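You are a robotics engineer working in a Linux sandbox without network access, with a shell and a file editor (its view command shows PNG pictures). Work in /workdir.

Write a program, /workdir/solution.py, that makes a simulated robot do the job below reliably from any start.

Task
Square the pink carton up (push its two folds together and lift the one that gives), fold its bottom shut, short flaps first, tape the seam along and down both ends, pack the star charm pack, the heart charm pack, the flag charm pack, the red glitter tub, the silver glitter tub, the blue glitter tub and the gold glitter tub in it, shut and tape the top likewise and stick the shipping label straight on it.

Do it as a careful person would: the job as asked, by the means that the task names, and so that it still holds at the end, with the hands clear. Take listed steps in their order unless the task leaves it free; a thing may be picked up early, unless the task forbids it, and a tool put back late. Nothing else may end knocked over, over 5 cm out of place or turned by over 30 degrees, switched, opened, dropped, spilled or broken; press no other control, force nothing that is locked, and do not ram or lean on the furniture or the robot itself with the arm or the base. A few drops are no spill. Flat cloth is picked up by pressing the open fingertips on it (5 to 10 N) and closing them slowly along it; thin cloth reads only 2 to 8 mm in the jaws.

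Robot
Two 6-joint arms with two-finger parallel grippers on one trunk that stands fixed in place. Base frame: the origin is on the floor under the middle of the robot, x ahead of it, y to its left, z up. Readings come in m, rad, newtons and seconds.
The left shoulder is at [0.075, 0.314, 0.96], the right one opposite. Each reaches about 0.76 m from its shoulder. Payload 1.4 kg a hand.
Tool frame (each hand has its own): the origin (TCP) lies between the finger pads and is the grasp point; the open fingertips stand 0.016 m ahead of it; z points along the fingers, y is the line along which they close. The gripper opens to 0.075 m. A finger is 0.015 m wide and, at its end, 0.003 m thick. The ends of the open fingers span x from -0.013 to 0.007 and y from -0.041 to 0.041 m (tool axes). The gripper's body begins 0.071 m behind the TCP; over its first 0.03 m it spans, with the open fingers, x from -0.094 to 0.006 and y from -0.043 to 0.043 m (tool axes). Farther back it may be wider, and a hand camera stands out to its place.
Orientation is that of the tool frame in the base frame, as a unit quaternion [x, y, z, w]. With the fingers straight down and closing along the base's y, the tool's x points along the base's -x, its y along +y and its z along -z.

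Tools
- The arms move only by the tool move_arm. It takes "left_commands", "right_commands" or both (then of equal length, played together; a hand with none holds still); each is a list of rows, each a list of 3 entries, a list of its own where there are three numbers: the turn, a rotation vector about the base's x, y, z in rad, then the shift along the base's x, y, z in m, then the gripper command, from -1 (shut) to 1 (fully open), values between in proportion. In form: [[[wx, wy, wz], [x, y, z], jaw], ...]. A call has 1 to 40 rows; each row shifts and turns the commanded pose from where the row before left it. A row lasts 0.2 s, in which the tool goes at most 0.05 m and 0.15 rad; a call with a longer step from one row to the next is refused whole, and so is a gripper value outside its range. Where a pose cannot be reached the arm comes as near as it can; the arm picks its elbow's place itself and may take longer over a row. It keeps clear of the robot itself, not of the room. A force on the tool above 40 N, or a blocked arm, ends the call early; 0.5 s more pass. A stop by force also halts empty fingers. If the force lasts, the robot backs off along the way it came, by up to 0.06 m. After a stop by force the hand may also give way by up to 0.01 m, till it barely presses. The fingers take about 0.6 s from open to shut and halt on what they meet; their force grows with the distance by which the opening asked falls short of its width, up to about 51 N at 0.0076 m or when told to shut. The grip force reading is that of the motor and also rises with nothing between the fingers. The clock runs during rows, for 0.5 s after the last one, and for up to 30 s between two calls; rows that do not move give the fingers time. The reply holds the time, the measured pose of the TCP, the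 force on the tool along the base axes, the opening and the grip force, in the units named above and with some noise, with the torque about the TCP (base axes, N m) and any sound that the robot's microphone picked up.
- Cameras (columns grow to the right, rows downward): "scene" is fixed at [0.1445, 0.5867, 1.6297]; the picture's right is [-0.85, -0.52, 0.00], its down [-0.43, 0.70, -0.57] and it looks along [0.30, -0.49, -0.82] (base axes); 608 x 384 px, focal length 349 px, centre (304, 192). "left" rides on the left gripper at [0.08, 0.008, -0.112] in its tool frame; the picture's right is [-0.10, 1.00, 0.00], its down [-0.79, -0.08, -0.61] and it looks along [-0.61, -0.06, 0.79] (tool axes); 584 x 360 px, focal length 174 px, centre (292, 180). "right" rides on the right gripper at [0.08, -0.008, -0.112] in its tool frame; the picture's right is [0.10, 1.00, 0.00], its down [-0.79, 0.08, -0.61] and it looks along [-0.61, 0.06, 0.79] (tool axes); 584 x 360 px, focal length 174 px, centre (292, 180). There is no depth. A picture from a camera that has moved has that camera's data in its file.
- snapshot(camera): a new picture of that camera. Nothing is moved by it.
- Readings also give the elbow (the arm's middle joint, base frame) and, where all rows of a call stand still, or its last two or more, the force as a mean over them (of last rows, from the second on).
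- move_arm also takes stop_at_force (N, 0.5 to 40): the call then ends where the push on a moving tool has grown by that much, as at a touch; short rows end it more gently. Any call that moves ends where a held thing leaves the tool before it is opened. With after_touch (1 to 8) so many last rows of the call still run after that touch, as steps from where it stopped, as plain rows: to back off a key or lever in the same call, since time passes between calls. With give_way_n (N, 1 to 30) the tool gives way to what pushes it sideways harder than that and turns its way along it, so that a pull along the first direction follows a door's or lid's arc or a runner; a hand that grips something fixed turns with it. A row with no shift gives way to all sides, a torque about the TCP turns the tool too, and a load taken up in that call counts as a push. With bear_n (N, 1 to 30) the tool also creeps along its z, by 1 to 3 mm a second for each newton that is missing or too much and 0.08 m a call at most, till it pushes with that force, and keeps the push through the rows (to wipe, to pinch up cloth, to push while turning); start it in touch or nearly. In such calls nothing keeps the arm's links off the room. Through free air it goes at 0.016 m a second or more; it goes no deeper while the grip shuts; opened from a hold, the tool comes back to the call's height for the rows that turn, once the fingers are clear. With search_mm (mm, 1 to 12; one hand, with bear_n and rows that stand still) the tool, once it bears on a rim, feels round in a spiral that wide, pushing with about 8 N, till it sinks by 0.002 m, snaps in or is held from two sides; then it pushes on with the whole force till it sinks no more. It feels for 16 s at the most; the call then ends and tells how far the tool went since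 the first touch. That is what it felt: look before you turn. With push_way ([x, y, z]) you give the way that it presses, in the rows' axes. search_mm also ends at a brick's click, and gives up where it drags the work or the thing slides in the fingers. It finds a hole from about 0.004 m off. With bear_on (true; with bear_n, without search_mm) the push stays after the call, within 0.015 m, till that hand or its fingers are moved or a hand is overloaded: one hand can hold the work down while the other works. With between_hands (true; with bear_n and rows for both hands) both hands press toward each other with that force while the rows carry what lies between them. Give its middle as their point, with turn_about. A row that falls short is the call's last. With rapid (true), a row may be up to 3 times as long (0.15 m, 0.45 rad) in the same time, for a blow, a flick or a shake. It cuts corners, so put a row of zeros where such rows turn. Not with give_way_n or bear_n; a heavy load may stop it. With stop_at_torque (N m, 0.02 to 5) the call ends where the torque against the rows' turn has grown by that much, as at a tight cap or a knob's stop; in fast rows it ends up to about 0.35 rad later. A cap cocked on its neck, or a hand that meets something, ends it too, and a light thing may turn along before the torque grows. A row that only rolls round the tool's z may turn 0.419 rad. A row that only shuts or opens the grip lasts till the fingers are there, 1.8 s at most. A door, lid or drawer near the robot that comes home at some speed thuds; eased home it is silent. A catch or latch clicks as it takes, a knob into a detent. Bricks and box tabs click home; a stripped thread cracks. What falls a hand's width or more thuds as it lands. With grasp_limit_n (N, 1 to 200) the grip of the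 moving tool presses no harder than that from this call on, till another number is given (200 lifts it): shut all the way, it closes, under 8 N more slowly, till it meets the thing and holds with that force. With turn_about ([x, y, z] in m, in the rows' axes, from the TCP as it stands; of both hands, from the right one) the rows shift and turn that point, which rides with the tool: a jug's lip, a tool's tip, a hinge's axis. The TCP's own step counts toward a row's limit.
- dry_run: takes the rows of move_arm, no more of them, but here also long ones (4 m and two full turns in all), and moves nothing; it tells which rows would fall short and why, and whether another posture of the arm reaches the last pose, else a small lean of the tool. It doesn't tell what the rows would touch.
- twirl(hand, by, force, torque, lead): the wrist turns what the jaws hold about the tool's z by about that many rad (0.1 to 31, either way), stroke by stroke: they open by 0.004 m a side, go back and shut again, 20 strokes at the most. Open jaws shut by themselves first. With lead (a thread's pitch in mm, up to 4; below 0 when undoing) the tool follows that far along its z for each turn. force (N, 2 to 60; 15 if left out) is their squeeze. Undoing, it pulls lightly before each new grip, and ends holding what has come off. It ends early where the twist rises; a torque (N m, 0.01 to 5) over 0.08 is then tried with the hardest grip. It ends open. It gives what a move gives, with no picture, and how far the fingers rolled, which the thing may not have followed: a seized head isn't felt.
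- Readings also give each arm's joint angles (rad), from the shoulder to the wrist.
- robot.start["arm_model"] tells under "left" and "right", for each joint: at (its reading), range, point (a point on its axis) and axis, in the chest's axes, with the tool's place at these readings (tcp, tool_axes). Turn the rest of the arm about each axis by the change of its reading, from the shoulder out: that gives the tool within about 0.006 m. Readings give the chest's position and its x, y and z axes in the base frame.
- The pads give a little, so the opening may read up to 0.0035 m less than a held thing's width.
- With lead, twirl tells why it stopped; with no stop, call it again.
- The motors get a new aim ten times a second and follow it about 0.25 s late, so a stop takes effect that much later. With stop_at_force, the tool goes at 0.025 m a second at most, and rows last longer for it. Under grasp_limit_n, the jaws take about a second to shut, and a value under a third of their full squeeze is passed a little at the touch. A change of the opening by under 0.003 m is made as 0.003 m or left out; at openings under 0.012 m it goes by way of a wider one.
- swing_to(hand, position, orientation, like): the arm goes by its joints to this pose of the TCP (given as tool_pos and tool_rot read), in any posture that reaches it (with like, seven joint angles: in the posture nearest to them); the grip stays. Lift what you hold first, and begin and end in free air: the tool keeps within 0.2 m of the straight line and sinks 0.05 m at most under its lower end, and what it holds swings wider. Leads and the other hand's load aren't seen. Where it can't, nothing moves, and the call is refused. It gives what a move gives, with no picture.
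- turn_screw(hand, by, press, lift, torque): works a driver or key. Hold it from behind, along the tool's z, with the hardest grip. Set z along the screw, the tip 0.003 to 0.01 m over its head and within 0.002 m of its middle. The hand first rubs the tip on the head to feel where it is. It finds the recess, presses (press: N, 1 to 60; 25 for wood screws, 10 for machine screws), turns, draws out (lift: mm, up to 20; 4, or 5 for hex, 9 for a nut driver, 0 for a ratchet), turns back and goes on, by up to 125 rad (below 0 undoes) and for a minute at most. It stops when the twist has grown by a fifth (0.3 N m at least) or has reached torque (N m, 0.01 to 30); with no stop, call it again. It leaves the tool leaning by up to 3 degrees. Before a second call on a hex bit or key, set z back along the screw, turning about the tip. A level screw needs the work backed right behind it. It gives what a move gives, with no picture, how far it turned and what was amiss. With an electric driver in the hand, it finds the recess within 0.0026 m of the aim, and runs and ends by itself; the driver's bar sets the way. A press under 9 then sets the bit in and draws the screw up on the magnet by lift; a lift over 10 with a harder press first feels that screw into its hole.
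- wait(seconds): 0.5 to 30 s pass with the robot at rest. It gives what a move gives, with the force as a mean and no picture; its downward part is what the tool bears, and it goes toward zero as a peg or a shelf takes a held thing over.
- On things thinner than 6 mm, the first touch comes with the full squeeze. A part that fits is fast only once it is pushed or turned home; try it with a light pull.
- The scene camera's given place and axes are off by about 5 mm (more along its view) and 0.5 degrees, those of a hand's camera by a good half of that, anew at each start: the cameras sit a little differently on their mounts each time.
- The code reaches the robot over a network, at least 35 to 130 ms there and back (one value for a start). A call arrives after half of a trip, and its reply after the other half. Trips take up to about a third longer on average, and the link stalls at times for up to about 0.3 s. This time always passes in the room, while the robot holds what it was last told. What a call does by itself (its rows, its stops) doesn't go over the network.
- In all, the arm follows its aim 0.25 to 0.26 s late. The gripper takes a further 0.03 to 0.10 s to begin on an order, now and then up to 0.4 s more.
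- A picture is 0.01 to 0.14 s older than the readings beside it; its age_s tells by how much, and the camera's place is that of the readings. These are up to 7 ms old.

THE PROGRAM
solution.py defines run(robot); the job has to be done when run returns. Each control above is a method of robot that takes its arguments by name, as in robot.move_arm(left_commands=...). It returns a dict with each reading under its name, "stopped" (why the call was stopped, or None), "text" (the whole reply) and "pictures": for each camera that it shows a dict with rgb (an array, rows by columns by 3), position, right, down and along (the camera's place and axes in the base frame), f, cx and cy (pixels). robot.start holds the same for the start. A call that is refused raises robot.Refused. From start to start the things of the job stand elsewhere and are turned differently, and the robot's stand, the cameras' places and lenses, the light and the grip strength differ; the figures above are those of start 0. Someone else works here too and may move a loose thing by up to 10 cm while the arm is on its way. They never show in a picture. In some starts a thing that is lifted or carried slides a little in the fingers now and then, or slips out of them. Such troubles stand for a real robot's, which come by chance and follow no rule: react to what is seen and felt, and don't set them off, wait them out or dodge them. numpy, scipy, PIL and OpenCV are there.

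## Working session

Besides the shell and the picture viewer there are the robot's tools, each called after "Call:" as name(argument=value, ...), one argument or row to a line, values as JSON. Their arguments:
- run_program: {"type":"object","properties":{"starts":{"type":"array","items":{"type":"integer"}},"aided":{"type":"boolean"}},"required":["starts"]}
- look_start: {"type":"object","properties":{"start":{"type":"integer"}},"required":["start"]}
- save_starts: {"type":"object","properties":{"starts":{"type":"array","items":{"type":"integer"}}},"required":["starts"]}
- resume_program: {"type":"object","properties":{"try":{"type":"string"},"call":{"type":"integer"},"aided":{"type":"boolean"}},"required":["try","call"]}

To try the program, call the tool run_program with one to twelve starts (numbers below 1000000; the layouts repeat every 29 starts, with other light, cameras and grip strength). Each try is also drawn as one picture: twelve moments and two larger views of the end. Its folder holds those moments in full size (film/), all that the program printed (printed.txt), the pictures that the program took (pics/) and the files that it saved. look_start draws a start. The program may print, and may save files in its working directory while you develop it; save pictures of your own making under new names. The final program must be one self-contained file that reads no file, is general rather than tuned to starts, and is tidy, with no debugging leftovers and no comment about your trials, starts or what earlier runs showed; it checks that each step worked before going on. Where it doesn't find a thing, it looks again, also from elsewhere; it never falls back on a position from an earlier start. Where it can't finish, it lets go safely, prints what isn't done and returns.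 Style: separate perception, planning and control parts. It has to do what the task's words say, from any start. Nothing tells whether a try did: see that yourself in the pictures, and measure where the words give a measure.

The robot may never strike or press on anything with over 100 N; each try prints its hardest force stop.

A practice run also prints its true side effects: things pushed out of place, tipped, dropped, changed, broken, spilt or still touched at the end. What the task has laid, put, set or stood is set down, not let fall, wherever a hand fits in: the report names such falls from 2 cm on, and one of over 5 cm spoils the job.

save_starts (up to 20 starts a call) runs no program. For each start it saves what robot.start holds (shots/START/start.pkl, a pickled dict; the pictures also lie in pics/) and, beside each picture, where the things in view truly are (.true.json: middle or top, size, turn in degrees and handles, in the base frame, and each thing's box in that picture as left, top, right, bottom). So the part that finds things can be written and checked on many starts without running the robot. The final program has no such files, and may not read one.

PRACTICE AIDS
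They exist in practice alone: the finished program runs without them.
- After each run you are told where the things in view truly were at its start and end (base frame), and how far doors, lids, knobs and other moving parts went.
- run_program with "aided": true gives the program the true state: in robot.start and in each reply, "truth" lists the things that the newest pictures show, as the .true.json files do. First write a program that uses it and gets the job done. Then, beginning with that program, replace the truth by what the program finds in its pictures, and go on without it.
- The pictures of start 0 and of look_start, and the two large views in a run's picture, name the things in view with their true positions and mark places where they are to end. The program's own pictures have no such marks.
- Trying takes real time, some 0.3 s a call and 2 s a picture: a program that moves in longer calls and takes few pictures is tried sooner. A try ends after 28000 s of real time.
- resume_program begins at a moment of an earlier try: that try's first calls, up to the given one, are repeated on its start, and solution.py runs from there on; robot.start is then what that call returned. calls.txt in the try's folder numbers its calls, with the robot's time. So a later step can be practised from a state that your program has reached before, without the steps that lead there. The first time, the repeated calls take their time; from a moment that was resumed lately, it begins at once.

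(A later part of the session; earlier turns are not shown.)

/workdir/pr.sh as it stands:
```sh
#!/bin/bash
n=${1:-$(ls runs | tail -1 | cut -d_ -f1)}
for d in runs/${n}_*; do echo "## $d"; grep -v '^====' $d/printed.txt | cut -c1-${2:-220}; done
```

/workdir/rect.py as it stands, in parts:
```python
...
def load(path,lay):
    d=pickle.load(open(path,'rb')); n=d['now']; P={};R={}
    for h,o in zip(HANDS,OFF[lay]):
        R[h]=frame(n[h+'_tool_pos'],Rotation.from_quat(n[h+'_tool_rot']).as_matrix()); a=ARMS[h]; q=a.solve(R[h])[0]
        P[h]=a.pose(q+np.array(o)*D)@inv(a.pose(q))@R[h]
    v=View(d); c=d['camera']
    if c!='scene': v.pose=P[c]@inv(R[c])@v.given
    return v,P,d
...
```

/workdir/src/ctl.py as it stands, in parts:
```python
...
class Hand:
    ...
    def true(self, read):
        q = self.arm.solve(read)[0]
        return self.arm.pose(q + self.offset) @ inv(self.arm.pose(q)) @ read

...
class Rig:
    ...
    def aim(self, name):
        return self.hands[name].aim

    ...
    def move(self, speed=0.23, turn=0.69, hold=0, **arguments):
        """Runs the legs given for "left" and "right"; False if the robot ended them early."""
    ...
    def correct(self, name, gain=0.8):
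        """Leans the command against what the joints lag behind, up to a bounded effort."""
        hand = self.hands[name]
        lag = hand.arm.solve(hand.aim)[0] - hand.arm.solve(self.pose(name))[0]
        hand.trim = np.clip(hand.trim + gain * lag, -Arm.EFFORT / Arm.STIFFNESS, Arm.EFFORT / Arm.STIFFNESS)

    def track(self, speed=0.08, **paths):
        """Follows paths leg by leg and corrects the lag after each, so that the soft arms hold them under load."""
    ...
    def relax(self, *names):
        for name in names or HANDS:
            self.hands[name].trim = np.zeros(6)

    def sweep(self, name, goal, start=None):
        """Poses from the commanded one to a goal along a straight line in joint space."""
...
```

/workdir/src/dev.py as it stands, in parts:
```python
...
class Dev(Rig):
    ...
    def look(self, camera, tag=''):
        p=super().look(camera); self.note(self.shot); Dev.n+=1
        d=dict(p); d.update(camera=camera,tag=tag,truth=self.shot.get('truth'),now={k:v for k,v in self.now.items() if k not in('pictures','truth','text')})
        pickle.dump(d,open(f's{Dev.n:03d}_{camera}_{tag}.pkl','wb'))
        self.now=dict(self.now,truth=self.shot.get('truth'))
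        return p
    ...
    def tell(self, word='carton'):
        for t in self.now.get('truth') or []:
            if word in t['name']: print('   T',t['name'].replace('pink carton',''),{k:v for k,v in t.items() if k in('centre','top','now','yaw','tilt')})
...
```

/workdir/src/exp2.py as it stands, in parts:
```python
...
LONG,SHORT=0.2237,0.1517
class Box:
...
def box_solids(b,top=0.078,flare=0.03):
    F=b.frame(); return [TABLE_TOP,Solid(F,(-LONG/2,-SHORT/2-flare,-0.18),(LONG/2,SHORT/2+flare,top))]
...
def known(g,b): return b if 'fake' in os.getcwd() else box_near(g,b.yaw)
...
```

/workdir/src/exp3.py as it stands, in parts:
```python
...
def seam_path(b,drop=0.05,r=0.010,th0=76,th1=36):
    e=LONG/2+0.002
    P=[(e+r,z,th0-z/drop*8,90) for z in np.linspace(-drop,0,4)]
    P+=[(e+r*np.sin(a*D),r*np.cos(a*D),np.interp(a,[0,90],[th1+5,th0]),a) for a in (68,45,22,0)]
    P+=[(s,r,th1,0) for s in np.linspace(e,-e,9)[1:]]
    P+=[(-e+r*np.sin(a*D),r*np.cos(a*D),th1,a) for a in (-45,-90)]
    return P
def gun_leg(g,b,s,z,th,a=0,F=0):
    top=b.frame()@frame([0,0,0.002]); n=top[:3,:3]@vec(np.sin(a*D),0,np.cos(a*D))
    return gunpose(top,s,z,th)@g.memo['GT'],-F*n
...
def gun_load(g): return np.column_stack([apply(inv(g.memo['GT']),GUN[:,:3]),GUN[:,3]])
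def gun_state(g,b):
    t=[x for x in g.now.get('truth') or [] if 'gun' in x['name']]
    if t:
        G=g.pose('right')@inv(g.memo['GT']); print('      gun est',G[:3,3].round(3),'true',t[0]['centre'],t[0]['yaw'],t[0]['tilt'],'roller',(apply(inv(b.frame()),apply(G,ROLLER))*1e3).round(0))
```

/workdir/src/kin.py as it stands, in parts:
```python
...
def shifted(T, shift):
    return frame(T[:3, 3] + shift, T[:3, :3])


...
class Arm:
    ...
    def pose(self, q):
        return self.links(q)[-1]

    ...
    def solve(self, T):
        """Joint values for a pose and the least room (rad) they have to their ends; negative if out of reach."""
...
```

View /workdir/start0/pics/000_scene.png

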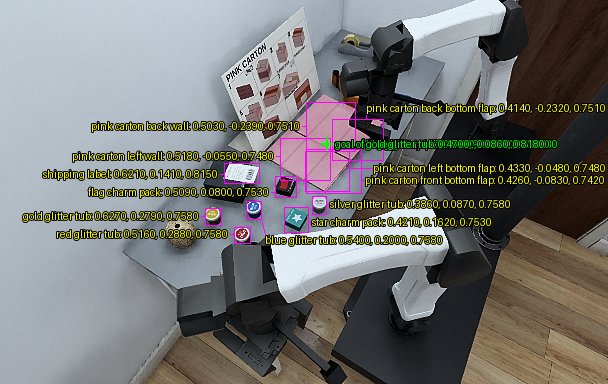

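```bash
cd /workdir; ls runs/031_start6 runs/031_start6/pics runs/031_start6/film; python3 -c "
import json
d=json.load(open('shots/6/pics/000_scene.true.json'))
for t in (d if isinstance(d,list) else d.get('things',d)): print(t)
"
```

```text
runs/031_start6:
calls.txt
film
film.png
pics
printed.txt
s001_left_.pkl
s002_left_.pkl
s003_right_.pkl
s004_scene_.pkl
s005_right_.pkl
s006_left_.pkl
s007_scene_.pkl
s008_left_.pkl
s009_scene_.pkl
s010_left_.pkl
s011_scene_.pkl
s012_left_.pkl
s013_scene_.pkl
solution.py
trace.pkl

runs/031_start6/film:
00_153s.png
01_162s.png
02_171s.png
03_191s.png
04_201s.png
05_214s.png
06_227s.png
07_227s.png
08_228s.png
09_237s.png
10_241s.png
11_241s.png

runs/031_start6/pics:
227_left.json
227_left.png
232_left.json
232_left.png
233_right.json
233_right.png
243_scene.json
243_scene.png
244_right.json
244_right.png
246_left.json
246_left.png
247_scene.json
247_scene.png
251_left.json
251_left.png
252_scene.json
252_scene.png
257_left.json
257_left.png
258_scene.json
258_scene.png
262_left.json
262_left.png
263_scene.json
263_scene.png
{'name': 'pink carton', 'centre': [0.425, -0.185, 0.742], 'size': [0.22, 0.101, 0.004], 'yaw': -90.0, 'tilt': 0, 'foot_top_z': [0.74, 0.743]}
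{'name': 'star charm pack', 'centre': [0.478, 0.131, 0.753], 'size': [0.05, 0.05, 0.026], 'yaw': -69.0, 'tilt': 0, 'foot_top_z': [0.74, 0.766], 'box': [238, 224, 258, 240]}
{'name': 'pink carton inside', 'top': [0.38, -0.185, 0.818], 'size': [0.208, 0.138], 'yaw': -90.0}
{'name': 'heart charm pack', 'centre': [0.355, 0.06, 0.753], 'size': [0.05, 0.05, 0.026], 'yaw': -59.0, 'tilt': 0, 'foot_top_z': [0.74, 0.766], 'box': [281, 232, 297, 249]}
{'name': 'flag charm pack', 'centre': [0.457, -0.022, 0.753], 'size': [0.05, 0.05, 0.026], 'yaw': -179.0, 'tilt': 0, 'foot_top_z': [0.74, 0.766], 'box': [274, 200, 293, 220]}
{'name': 'red glitter tub', 'centre': [0.265, -0.044, 0.758], 'size': [0.04, 0.04, 0.036], 'yaw': -135.0, 'tilt': 0, 'foot_top_z': [0.74, 0.776], 'box': [322, 229, 335, 244]}
{'name': 'silver glitter tub', 'centre': [0.473, 0.048, 0.758], 'size': [0.04, 0.04, 0.036], 'yaw': -3.0, 'tilt': 0, 'foot_top_z': [0.74, 0.776], 'box': [260, 211, 272, 226]}
{'name': 'blue glitter tub', 'centre': [0.278, 0.086, 0.758], 'size': [0.04, 0.04, 0.036], 'yaw': 88.0, 'tilt': 0, 'foot_top_z': [0.74, 0.776], 'box': [297, 251, 306, 267]}
{'name': 'gold glitter tub', 'centre': [0.552, 0.169, 0.758], 'size': [0.04, 0.04, 0.036], 'yaw': 70.0, 'tilt': 0, 'foot_top_z': [0.74, 0.776], 'box': [219, 220, 231, 235]}
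{'name': 'shipping label', 'centre': [0.573, 0.07, 0.815], 'size': [0.06, 0.09, 0.0], 'yaw': -90.0, 'tilt': 0, 'foot_top_z': [0.814, 0.816], 'box': [225, 186, 256, 210]}
{'name': 'pink carton left bottom flap', 'centre': [0.34, -0.15, 0.748], 'handles': [[0.31, -0.174, 0.749]], 'moves': 'turns', 'axis': [0.0, -1.0, 0.03], 'pivot': [0.378, -0.15, 0.748], 'now': 0.0, 'shut_open': [90.0, 0.0], 'box': [311, 190, 353, 227]}
{'name': 'pink carton front bottom flap', 'centre': [0.336, -0.185, 0.742], 'handles': [[0.306, -0.149, 0.742]], 'moves': 'turns', 'axis': [0.0, 1.0, 0.0], 'pivot': [0.374, -0.185, 0.742], 'now': 0.0, 'shut_open': [90.0, 0.0], 'box': [312, 190, 366, 228]}
{'name': 'pink carton left wall', 'centre': [0.425, -0.15, 0.748], 'moves': 'turns', 'axis': [-1.0, 0.0, 0.0], 'pivot': [0.425, -0.225, 0.749], 'now': 2.0, 'shut_open': [90.0, 0.0], 'box': [291, 175, 337, 215]}
{'name': 'pink carton back bottom flap', 'centre': [0.336, -0.335, 0.751], 'handles': [[0.306, -0.371, 0.751]], 'moves': 'turns', 'axis': [0.0, -1.0, 0.0], 'pivot': [0.374, -0.335, 0.751], 'now': 0.0, 'shut_open': [90.0, 0.0], 'box': [339, 157, 391, 201]}
{'name': 'pink carton left top flap', 'centre': [0.51, -0.15, 0.748], 'handles': [[0.54, -0.15, 0.748]], 'moves': 'turns', 'axis': [0.0, 1.0, -0.03], 'pivot': [0.472, -0.15, 0.748], 'now': 0.0, 'shut_open': [90.0, 0.0], 'box': [276, 165, 317, 199]}
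{'name': 'pink carton back wall', 'centre': [0.425, -0.335, 0.751], 'moves': 'turns', 'axis': [-1.0, 0.0, 0.0], 'pivot': [0.425, -0.445, 0.749], 'now': 178.0, 'shut_open': [90.0, 0.0], 'box': [318, 145, 375, 190]}
```

```bash
cd /workdir; ./pr.sh 031 300 | grep -v '^ *\.*$'; cat mont.py; python3 mont.py v/a.png 2 1.3 runs/031_start6/film/0[4-9]*.png
```

```text
## runs/031_start6
resumed True
{'c': array([ 0.4112, -0.1407]), 'yaw': -1.0, 'shear': -2.5999999999999943, 'rim': 0.917}
[209.1] both   l(344,-132,932) e(5,4,-4) F(2,1,6) T(0.6,2.1,3.2,1.0,-0.4,0.2) r(407,-168,935) e(-1,0,-1) F(0,0,7) T(-0.2,3.4,0.9,-0.0,0.7,-0.2) | C[0.401, -0.064, 0.866] y-180 t90 bbf=90 bw=88 fbf=86 lbf=90 rbf=90 rw=92
[210.9] alone  l(343,-133,932) e(4,4,-4) F(2,2,6) T(0.7,1.7,1.6,1.3,-0.7,0.3) r(410,-210,1004) e(2,-2,-2) F(1,0,-2) T(1.3,-1.5,-0.0,0.1,-0.1,-0.1) | C[0.401, -0.064, 0.866] y-180 t90 bbf=90 bw=88 fbf=86 lbf=90 rbf=90 rw=92
[220.2] gun    l(343,-133,932) e(4,4,-4) F(3,0,5) T(0.6,1.3,2.9,1.2,-0.7,0.3) r(392,-606,898) e(2,-3,-3) F(0,-1,-6) T(-0.3,-1.9,-4.2,0.2,-0.4,-0.0) | C[0.401, -0.064, 0.866] y-180 t90 bbf=90 bw=88 fbf=86 lbf=90 rbf=90 rw=92
     {'the left forearm leant on something, up to 18 N': ''}
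     {'the left forearm leant on something, up to 17 N': ''}
[227.1] ready  l(339,-142,936) e(0,-5,0) F(0,1,6) T(0.0,2.0,3.6,1.6,-0.1,0.1) r(556,-135,1076) e(2,0,0) F(-7,2,-5) T(-0.0,-1.1,2.7,0.1,-0.9,-0.1) | C[0.407, -0.076, 0.864] y174 t89 bbf=83 bw=88 fbf=80 rbf=89 rw=92
   T blue tape gun {'centre': [0.583, -0.126, 1.021], 'yaw': 69.0, 'tilt': 113}
[228.3] p0     l(337,-142,936) e(-2,-5,0) F(-1,0,6) T(-0.1,2.0,4.0,1.5,0.0,0.1) r(549,-135,1066) e(0,0,-9) F(11,-2,-4) T(0.6,-6.6,4.5,0.4,-1.0,0.3) | C[0.406, -0.078, 0.865] y174 t89 bbf=84 bw=88 fbf=82 rbf=89 rw=92
   T blue tape gun {'centre': [0.57, -0.125, 1.008], 'yaw': 85.0, 'tilt': 114}
[231.5] p3     l(337,-141,936) e(-3,-5,0) F(-1,-1,6) T(-0.1,2.2,3.4,1.5,0.0,0.1) r(519,-134,1121) e(-1,1,-4) F(9,-4,-2) T(0.2,-5.1,1.7,-0.3,-1.0,-0.1) | C[0.405, -0.078, 0.864] y173 t89 bbf=84 bw=88 fbf=82 rbf=89 rw=92
   T blue tape gun {'centre': [0.546, -0.124, 1.065], 'yaw': 70.0, 'tilt': 114}
[237.2] p7     l(337,-141,935) e(-2,-5,-1) F(0,0,7) T(0.3,1.5,4.0,1.5,0.0,0.1) r(397,-132,1084) e(2,0,-6) F(5,-2,-4) T(-0.7,-3.7,-0.7,-0.7,-0.3,-0.3) | C[0.405, -0.078, 0.864] y173 t89 bbf=84 bw=88 fbf=82 rbf=89 rw=92
   T blue tape gun {'centre': [0.448, -0.122, 1.052], 'yaw': 32.0, 'tilt': 107}
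STOP None [('right hand o', 'row 1 (row 1: the arm would meet the other arm; short by 0.012 m and 0.017 rad)')]
[241.0] p10    l(317,-134,929) e(-22,2,-7) F(-17,-1,9) T(0.0,0.0,0.0,0.0,0.0,0.0) r(359,-138,1075) e(0,0,0) F(25,-3,6) T(0.0,0.0,0.0,0.0,0.0,0.0) | C[0.392, -0.084, 0.866] y165 t89 bbf=90 bw=90 fbf=90 lbf=90 rbf=90 rw=90
   T blue tape gun {'centre': [0.418, -0.14, 1.053], 'yaw': 17.0, 'tilt': 100}
import sys
from PIL import Image, ImageDraw
def mont(paths,out,cols,crop=None,s=1,labels=None):
    ims=[]
    for i,p in enumerate(paths):
        im=Image.open(p).convert('RGB')
        if crop: im=im.crop(crop)
        im=im.resize((int(im.width*s),int(im.height*s)),Image.LANCZOS)
        ImageDraw.Draw(im).text((3,3),labels[i] if labels else p[-28:],fill=(255,255,0),stroke_width=1,stroke_fill=(0,0,0))
        ims.append(im)
    w=max(i.width for i in ims);h=max(i.height for i in ims)
    rows=(len(ims)+cols-1)//cols
    M=Image.new('RGB',(w*cols,h*rows))
    for i,im in enumerate(ims): M.paste(im,((i%cols)*w,(i//cols)*h))
    M.save(out)
if __name__=='__main__':
    mont(sys.argv[4:],sys.argv[1],int(sys.argv[2]),None,float(sys.argv[3]))
```

View /workdir/v/a.png

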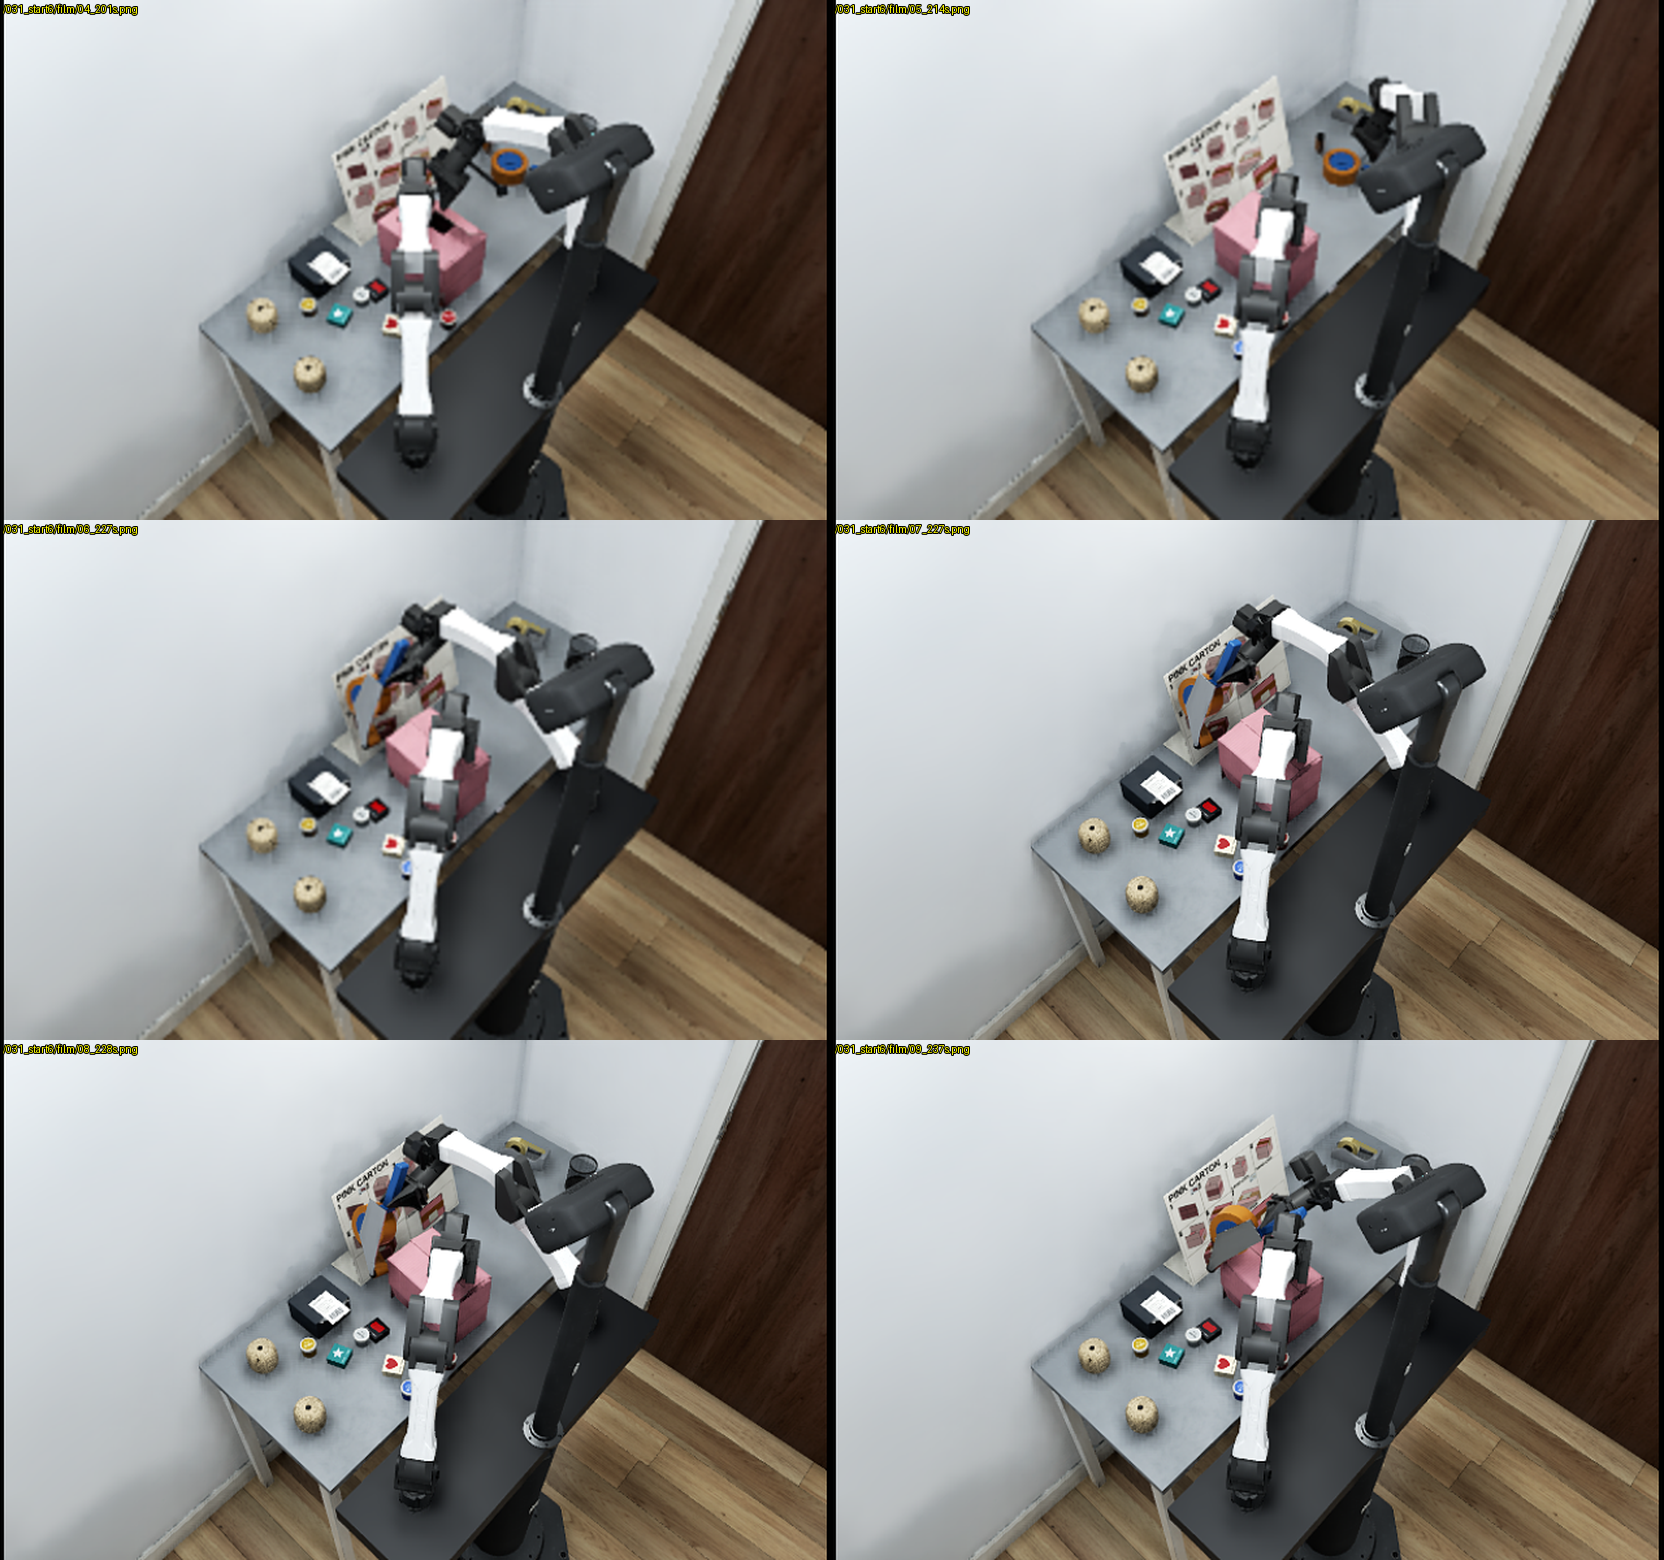

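```bash
cd /workdir; cat > solution.py <<'E'
import sys; sys.path.insert(0,'/workdir/src')
from exp3 import *
def run(robot):
    g=Dev(robot); g.look('left'); b=known(g,Box([0.403,-0.140],0,2)); b.rim=0.917; print(vars(b)); g.memo['b']=b; g.solids=box_solids(b,0.005,0)
    P=seam_path(b); s,z,th,a=P[0]
    A=gun_leg(g,b,s+0.03,0.02,th-20)[0]
    q=ARMS['right'].solve(A)[0]; q[0]-=0.5; S=ARMS['right'].pose(q)
    g.move(right=g.way('right',S,gun_load(g))); g.look('right'); g.look('scene'); g.log('side'); gun_state(g,b)
    g.move(right=g.sweep('right',A)+[gun_leg(g,b,s+0.012,z,th-2)[0]],speed=0.1); g.correct('right'); g.look('scene'); g.look('right'); g.log('ready'); gun_state(g,b)
    for i,p in enumerate(P[:10]):
        g.track(right=[gun_leg(g,b,*p,F=4)],speed=0.05); g.hands['right'].trim*=0.5
        if i in (0,3,7,9): g.look('left'); g.look('scene'); g.log(f'p{i}'); gun_state(g,b); g.tell('tape ')
    pad()
E
python3 fk.py 031_start6 220.2; grep -n "^19[5-9]" runs/031_start6/calls.txt | cut -c1-150
```

```text
resumed True time 241 0 warnings
195:195 215.1 s move_arm
196:196 216.7 s move_arm
197:197 218.6 s move_arm
198:198 220.2 s move_arm
199:199 224.5 s move_arm
```

Call:
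resume_program(
  try="031_start6",
  call=198,
  aided=true,
)

```text
start 6: the program ran to its end; ended at 243 s after 25 calls; force stops 2, the hardest at 45 N; side effects: parcel back bottom is still touched; parcel gun is still touched; picture: runs/032_start6/film.png
truly, at the start (base frame, m): pink carton middle [0.425, -0.185, 0.742], turned -90.0 degrees; star charm pack middle [0.478, 0.131, 0.753], turned -69.0 degrees; pink carton inside top [0.38, -0.185, 0.818], turned -90.0 degrees; heart charm pack middle [0.355, 0.06, 0.753], turned -59.0 degrees; flag charm pack middle [0.457, -0.022, 0.753], turned -179.0 degrees; red glitter tub middle [0.265, -0.044, 0.758], turned -135.0 degrees; silver glitter tub middle [0.473, 0.048, 0.758], turned -3.0 degrees; blue glitter tub middle [0.278, 0.086, 0.758], turned 88.0 degrees; gold glitter tub middle [0.552, 0.169, 0.758], turned 70.0 degrees; shipping label middle [0.573, 0.07, 0.815], turned -90.0 degrees; pink carton left bottom flap middle [0.34, -0.15, 0.748], turned to 0.0 degrees (shut 90.0, open 0.0); pink carton front bottom flap middle [0.336, -0.185, 0.742], turned to 0.0 degrees (shut 90.0, open 0.0); pink carton left wall middle [0.425, -0.15, 0.748], turned to 2.0 degrees (shut 90.0, open 0.0); pink carton back bottom flap middle [0.336, -0.335, 0.751], turned to 0.0 degrees (shut 90.0, open 0.0); pink carton left top flap middle [0.51, -0.15, 0.748], turned to 0.0 degrees (shut 90.0, open 0.0); pink carton back wall middle [0.425, -0.335, 0.751], turned to 178.0 degrees (shut 90.0, open 0.0)
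truly, at the end (base frame, m): pink carton middle [0.387, -0.073, 0.867], turned 177.0 degrees; star charm pack middle [0.478, 0.131, 0.753], turned -69.0 degrees; pink carton inside top [0.383, -0.149, 0.912], turned 177.0 degrees; heart charm pack middle [0.355, 0.06, 0.753], turned -59.0 degrees; flag charm pack middle [0.465, 0.011, 0.753], turned 174.0 degrees; silver glitter tub middle [0.474, 0.056, 0.758], turned -2.0 degrees; blue glitter tub middle [0.278, 0.086, 0.758], turned 88.0 degrees; gold glitter tub middle [0.552, 0.169, 0.758], turned 70.0 degrees; shipping label middle [0.573, 0.07, 0.815], turned -90.0 degrees; pink carton right bottom flap middle [0.312, -0.145, 0.913], turned to 90.0 degrees (shut 90.0, open 0.0); pink carton front bottom flap middle [0.385, -0.111, 0.918], turned to 89.4 degrees (shut 90.0, open 0.0); blue tape gun middle [0.456, -0.166, 1.068], turned -9.0 degrees; pink carton back bottom flap middle [0.386, -0.188, 0.918], turned to 90.3 degrees (shut 90.0, open 0.0); pink carton right wall middle [0.274, -0.145, 0.866], turned to 91.6 degrees (shut 90.0, open 0.0); pink carton back wall middle [0.384, -0.227, 0.867], turned to 88.4 degrees (shut 90.0, open 0.0); pink carton right top flap middle [0.275, -0.144, 0.781], turned to 0.1 degrees (shut 90.0, open 0.0)
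truly, parts that move: pink carton left bottom flap turns from 90 (shut) to 0 (open) degrees: 0 at the start, 0 to 90 on the way, 90 at the end; pink carton front bottom flap turns from 90 (shut) to 0 (open) degrees: 0 at the start, 0 to 89.4 on the way, 89.4 at the end; pink carton left wall turns from 90 (shut) to 0 (open) degrees: 2 at the start, 2 to 2 on the way, 2 at the end; pink carton back bottom flap turns from 90 (shut) to 0 (open) degrees: 0 at the start, 0 to 90.3 on the way, 90.3 at the end; pink carton left top flap turns from 90 (shut) to 0 (open) degrees: 0 at the start, 0 to 0 on the way, 0 at the end; pink carton back wall turns from 90 (shut) to 0 (open) degrees: 178 at the start, 87.6 to 178 on the way, 88.4 at the end; pink carton right bottom flap turns from 90 (shut) to 0 (open) degrees: 90 at the start, 89.7 to 90 on the way, 90 at the end; pink carton right wall turns from 90 (shut) to 0 (open) degrees: 87.4 at the start, 87.4 to 92.4 on the way, 91.6 at the end
                                                                                                                                                                                                                                                                                                                                                                                                                                                                                                                                                                                                                                                                                                                                                                                                                                                                                                                                                                                                                                                                                                                                                                                                                                                                                                                                                                                                                                                    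                                                                                                                                                                                                                                                                                                                                                                                                                                                                                                                                                                                                                                                                                                                                                                                                                                                                                                                                                                                                                                                                                                                                              .
```

```bash
cd /workdir; ./pr.sh 032 300 | grep -v '^ *\.*$'; python3 mont.py v/a.png 3 1.0 runs/032_start6/pics/*.png
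```

```text
## runs/032_start6
resumed True
{'c': array([ 0.4042, -0.1398]), 'yaw': 0.0, 'shear': 2.4000000000000057, 'rim': 0.917}
[225.2] side   l(343,-133,932) e(4,4,-4) F(2,0,6) T(0.8,1.5,2.4,1.3,-0.6,0.3) r(528,-365,1133) e(1,-1,-4) F(5,-4,-2) T(0.5,-4.1,4.3,-0.8,-1.0,0.2) | C[0.401, -0.064, 0.866] y-180 t90 bbf=90 bw=88 fbf=86 rbf=90 rw=92
      gun est [ 0.56  -0.393  1.087] true [0.559, -0.391, 1.088] -32.0 88 roller [ 168. -266.   18.]
[229.2] ready  l(343,-133,932) e(4,4,-4) F(3,1,6) T(0.7,1.4,2.6,1.3,-0.7,0.2) r(545,-131,1072) e(-2,0,-4) F(-7,3,-6) T(-0.3,5.5,-16.1,0.5,-0.8,-0.2) | C[0.4, -0.064, 0.866] y-180 t90 bbf=90 bw=88 fbf=86 rbf=90 rw=92
      gun est [ 0.571 -0.14   1.015] true [0.57, -0.139, 1.02] -8.0 89 roller [135.  -2. -51.]
     {'heard': 'rip'}
[230.4] p0     l(337,-134,931) e(-2,2,-5) F(1,0,8) T(0.2,1.7,2.1,1.1,-0.3,0.2) r(541,-132,1065) e(-1,0,-10) F(12,-3,-4) T(0.3,3.2,-14.3,1.4,-0.9,0.3) | C[0.394, -0.066, 0.866] y179 t90 bbf=90 bw=88 fbf=88 rbf=90 rw=92
      gun est [ 0.562 -0.14   1.007] true [0.564, -0.141, 1.011] -16.0 89 roller [113.  -2. -57.]
   T blue tape gun {'centre': [0.564, -0.141, 1.011], 'yaw': -16.0, 'tilt': 89}
[233.5] p3     l(336,-134,931) e(-3,3,-5) F(0,1,6) T(0.3,1.4,3.3,1.0,-0.2,0.2) r(514,-131,1123) e(0,0,-2) F(10,-1,-2) T(0.5,-8.3,9.2,-0.3,-0.9,0.3) | C[0.393, -0.067, 0.866] y179 t90 bbf=90 bw=88 fbf=89 rbf=90 rw=92
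      gun est [ 0.541 -0.14   1.067] true [0.541, -0.141, 1.071] -4.0 89 roller [111.  -1.  -0.]
   T blue tape gun {'centre': [0.541, -0.141, 1.071], 'yaw': -4.0, 'tilt': 89}
     {'the left forearm leant on something, up to 6 N': ''}
     {'the left forearm leant on something, up to 29 N': '', 'heard': 'rip'}
[239.5] p7     l(332,-134,931) e(-7,2,-5) F(-2,0,17) T(-4.1,1.8,3.2,0.9,-0.5,0.2) r(412,-136,1102) e(24,-4,13) F(26,-3,20) T(3.5,-1.1,8.4,1.2,-0.9,-2.7) | C[0.387, -0.069, 0.868] y179 t90 bbf=90 bw=88 fbf=89 lbf=90 rbf=90 rw=92
      gun est [ 0.463 -0.149  1.068] true [0.459, -0.151, 1.07] -2.0 91 roller [113. -13.   8.]
   T blue tape gun {'centre': [0.459, -0.151, 1.07], 'yaw': -2.0, 'tilt': 91}
STOP stopped in row 3 (right hand): the force on the tool passed its limit at 45 N (the reading []
     {'the left forearm leant on something, up to 37 N': '', 'hardest press of base, trunk or arm so far': '37 N'}
STOP stopped in row 8 (right hand): the force on the tool passed its limit at 43 N (the reading []
     {'the left forearm leant on something, up to 36 N': '', 'hardest press of base, trunk or arm so far': '37 N'}
[242.8] p9     l(330,-137,933) e(0,0,0) F(0,-2,4) T(0.0,0.0,0.0,0.0,0.0,0.0) r(412,-147,1104) e(0,0,0) F(2,-1,2) T(0.0,0.0,0.0,0.0,0.0,0.0) | C[0.387, -0.073, 0.867] y177 t90 bbf=90 bw=88 fbf=89 lbf=90 rbf=90 rw=92
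      gun est [ 0.459 -0.17   1.07 ] true [0.456, -0.166, 1.068] -9.0 93 roller [107. -48.  10.]
   T blue tape gun {'centre': [0.456, -0.166, 1.068], 'yaw': -9.0, 'tilt': 93}
```

View /workdir/v/a.png

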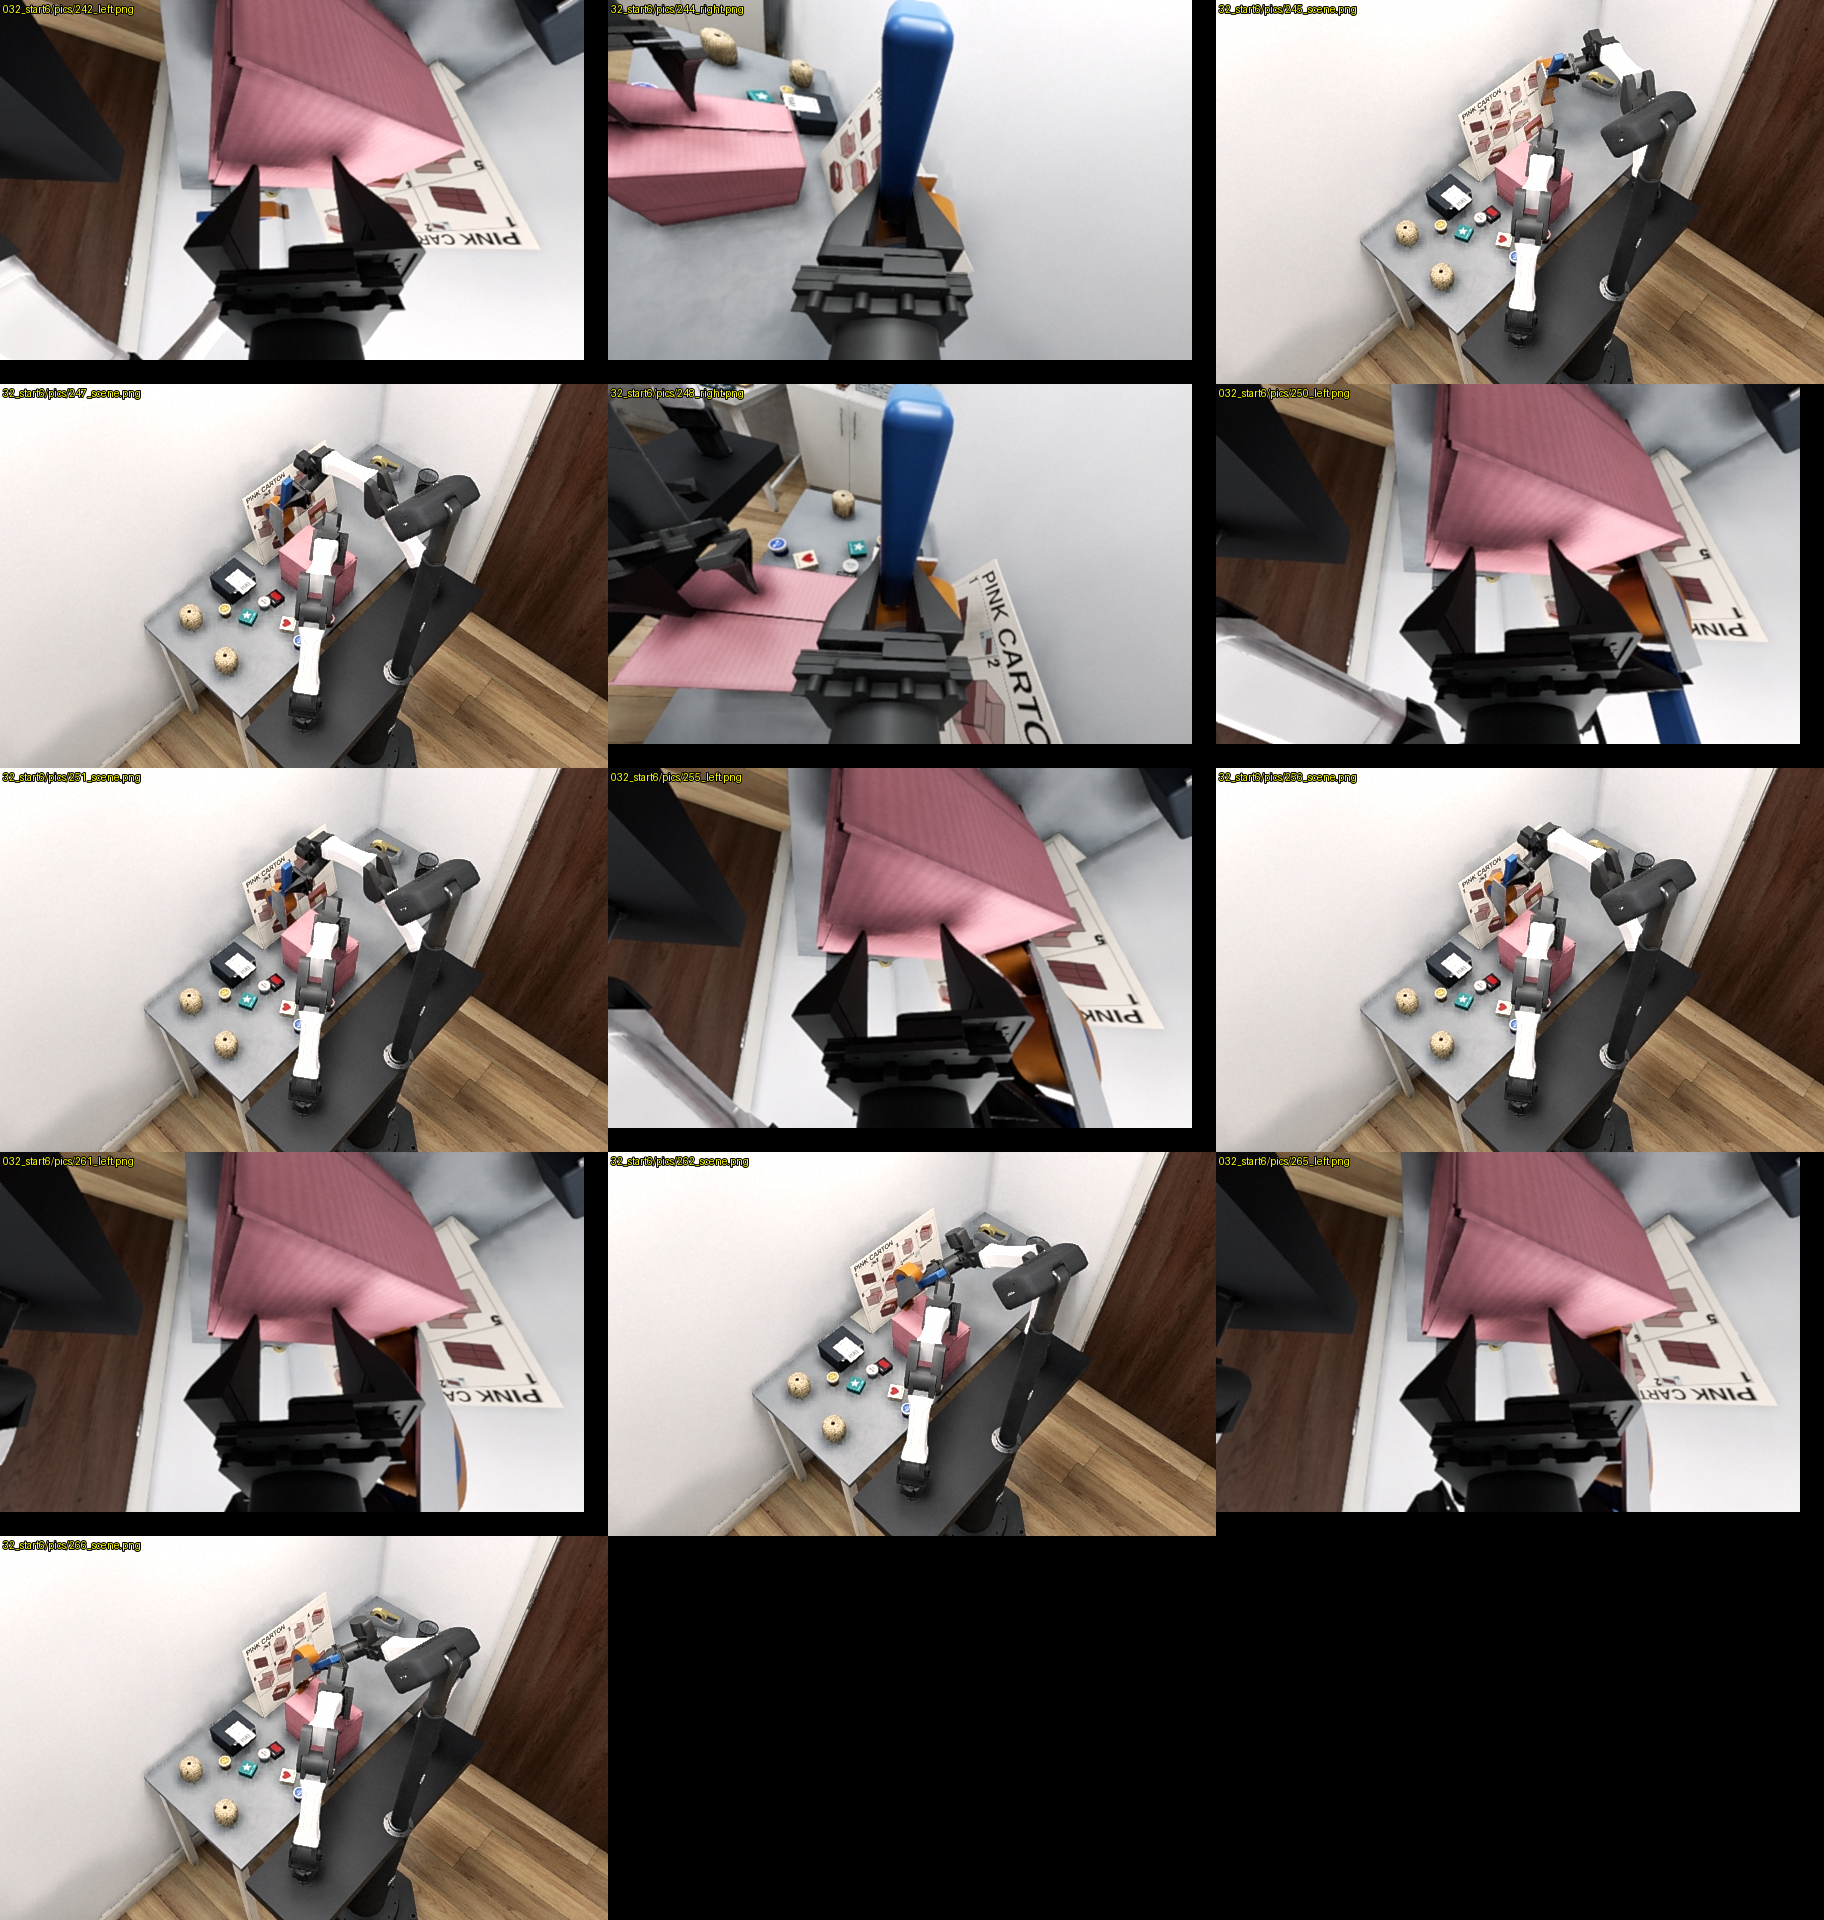

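View /workdir/runs/032_start6/film.png

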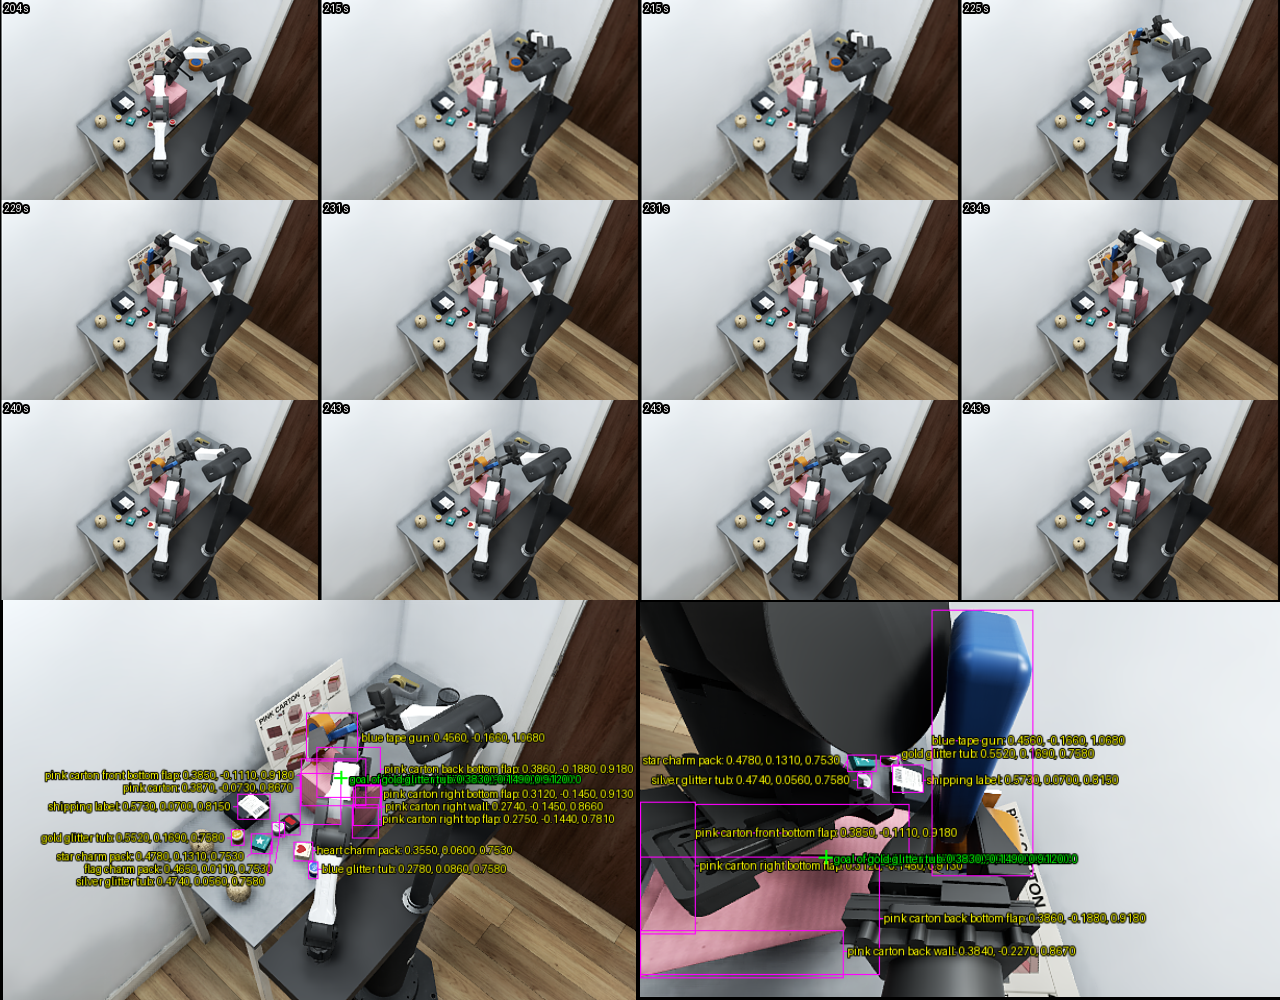

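```bash
cd /workdir; tail -28 runs/032_start6/calls.txt | cut -c1-150; ls v
```

```text
196 216.7 s move_arm
197 218.6 s move_arm
198 220.2 s move_arm
199 220.3 s snapshot
200 225.2 s move_arm
201 225.2 s snapshot
202 225.3 s snapshot
203 229.2 s move_arm
204 229.3 s snapshot
205 229.4 s snapshot
206 230.4 s move_arm
207 230.4 s snapshot
208 230.5 s snapshot
209 231.5 s move_arm
210 232.5 s move_arm
211 233.5 s move_arm
212 233.5 s snapshot
213 233.6 s snapshot
214 235.3 s move_arm
215 236.7 s move_arm
216 238.1 s move_arm
217 239.5 s move_arm
218 239.5 s snapshot
219 239.6 s snapshot
220 240.7 s move_arm
221 242.8 s move_arm
222 242.8 s snapshot
223 242.9 s snapshot
a.png
b.png
c.png
d.png
```

```bash
cd /workdir
cat > solution.py <<'E'
import sys; sys.path.insert(0,'/workdir/src')
from exp3 import *
def run(robot):
    g=Dev(robot); g.look('left'); b=known(g,Box([0.395,-0.143],0,2)); b.rim=0.917; print(vars(b)); g.memo['b']=b; g.solids=box_solids(b,0.005,0)
    e=LONG/2+0.002; r=0.01
    P=[(e+r*np.sin(a*D),r*np.cos(a*D),72,a) for a in (68,45,22,0)]+[(s,r,68,0) for s in (0.09,0.065,0.04)]
    for i,p in enumerate(P):
        g.track(right=[gun_leg(g,b,*p,F=4)],speed=0.05); g.hands['right'].trim*=0.5; g.log(f'p{i}'); gun_state(g,b)
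    g.look('left'); g.look('scene')
    g.relax('left'); L=g.aim('left'); g.move(left=[shifted(L,[0,0,0.01]),shifted(L,[-0.02,0.08,0.03])],speed=0.05); g.look('left'); g.log('off')
    g.move(left=g.sweep('left',eye([0.50,-0.14,0.9],0.25,yaw=-75,pitch=50))); g.look('left'); g.look('scene'); g.log('look')
    P=[(s,r,th,0) for s,th in zip(np.linspace(0.04,-e,7)[1:],(60,50,42,36,36,36))]
    for i,p in enumerate(P):
        g.track(right=[gun_leg(g,b,*p,F=4)],speed=0.05); g.hands['right'].trim*=0.5; g.log(f'q{i}',['right']); gun_state(g,b)
        if i in (2,5): g.look('left'); g.look('scene')
    pad()
E
python3 fk.py 032_start6 233.5
```

```text
resumed True time 254 0 warnings
```

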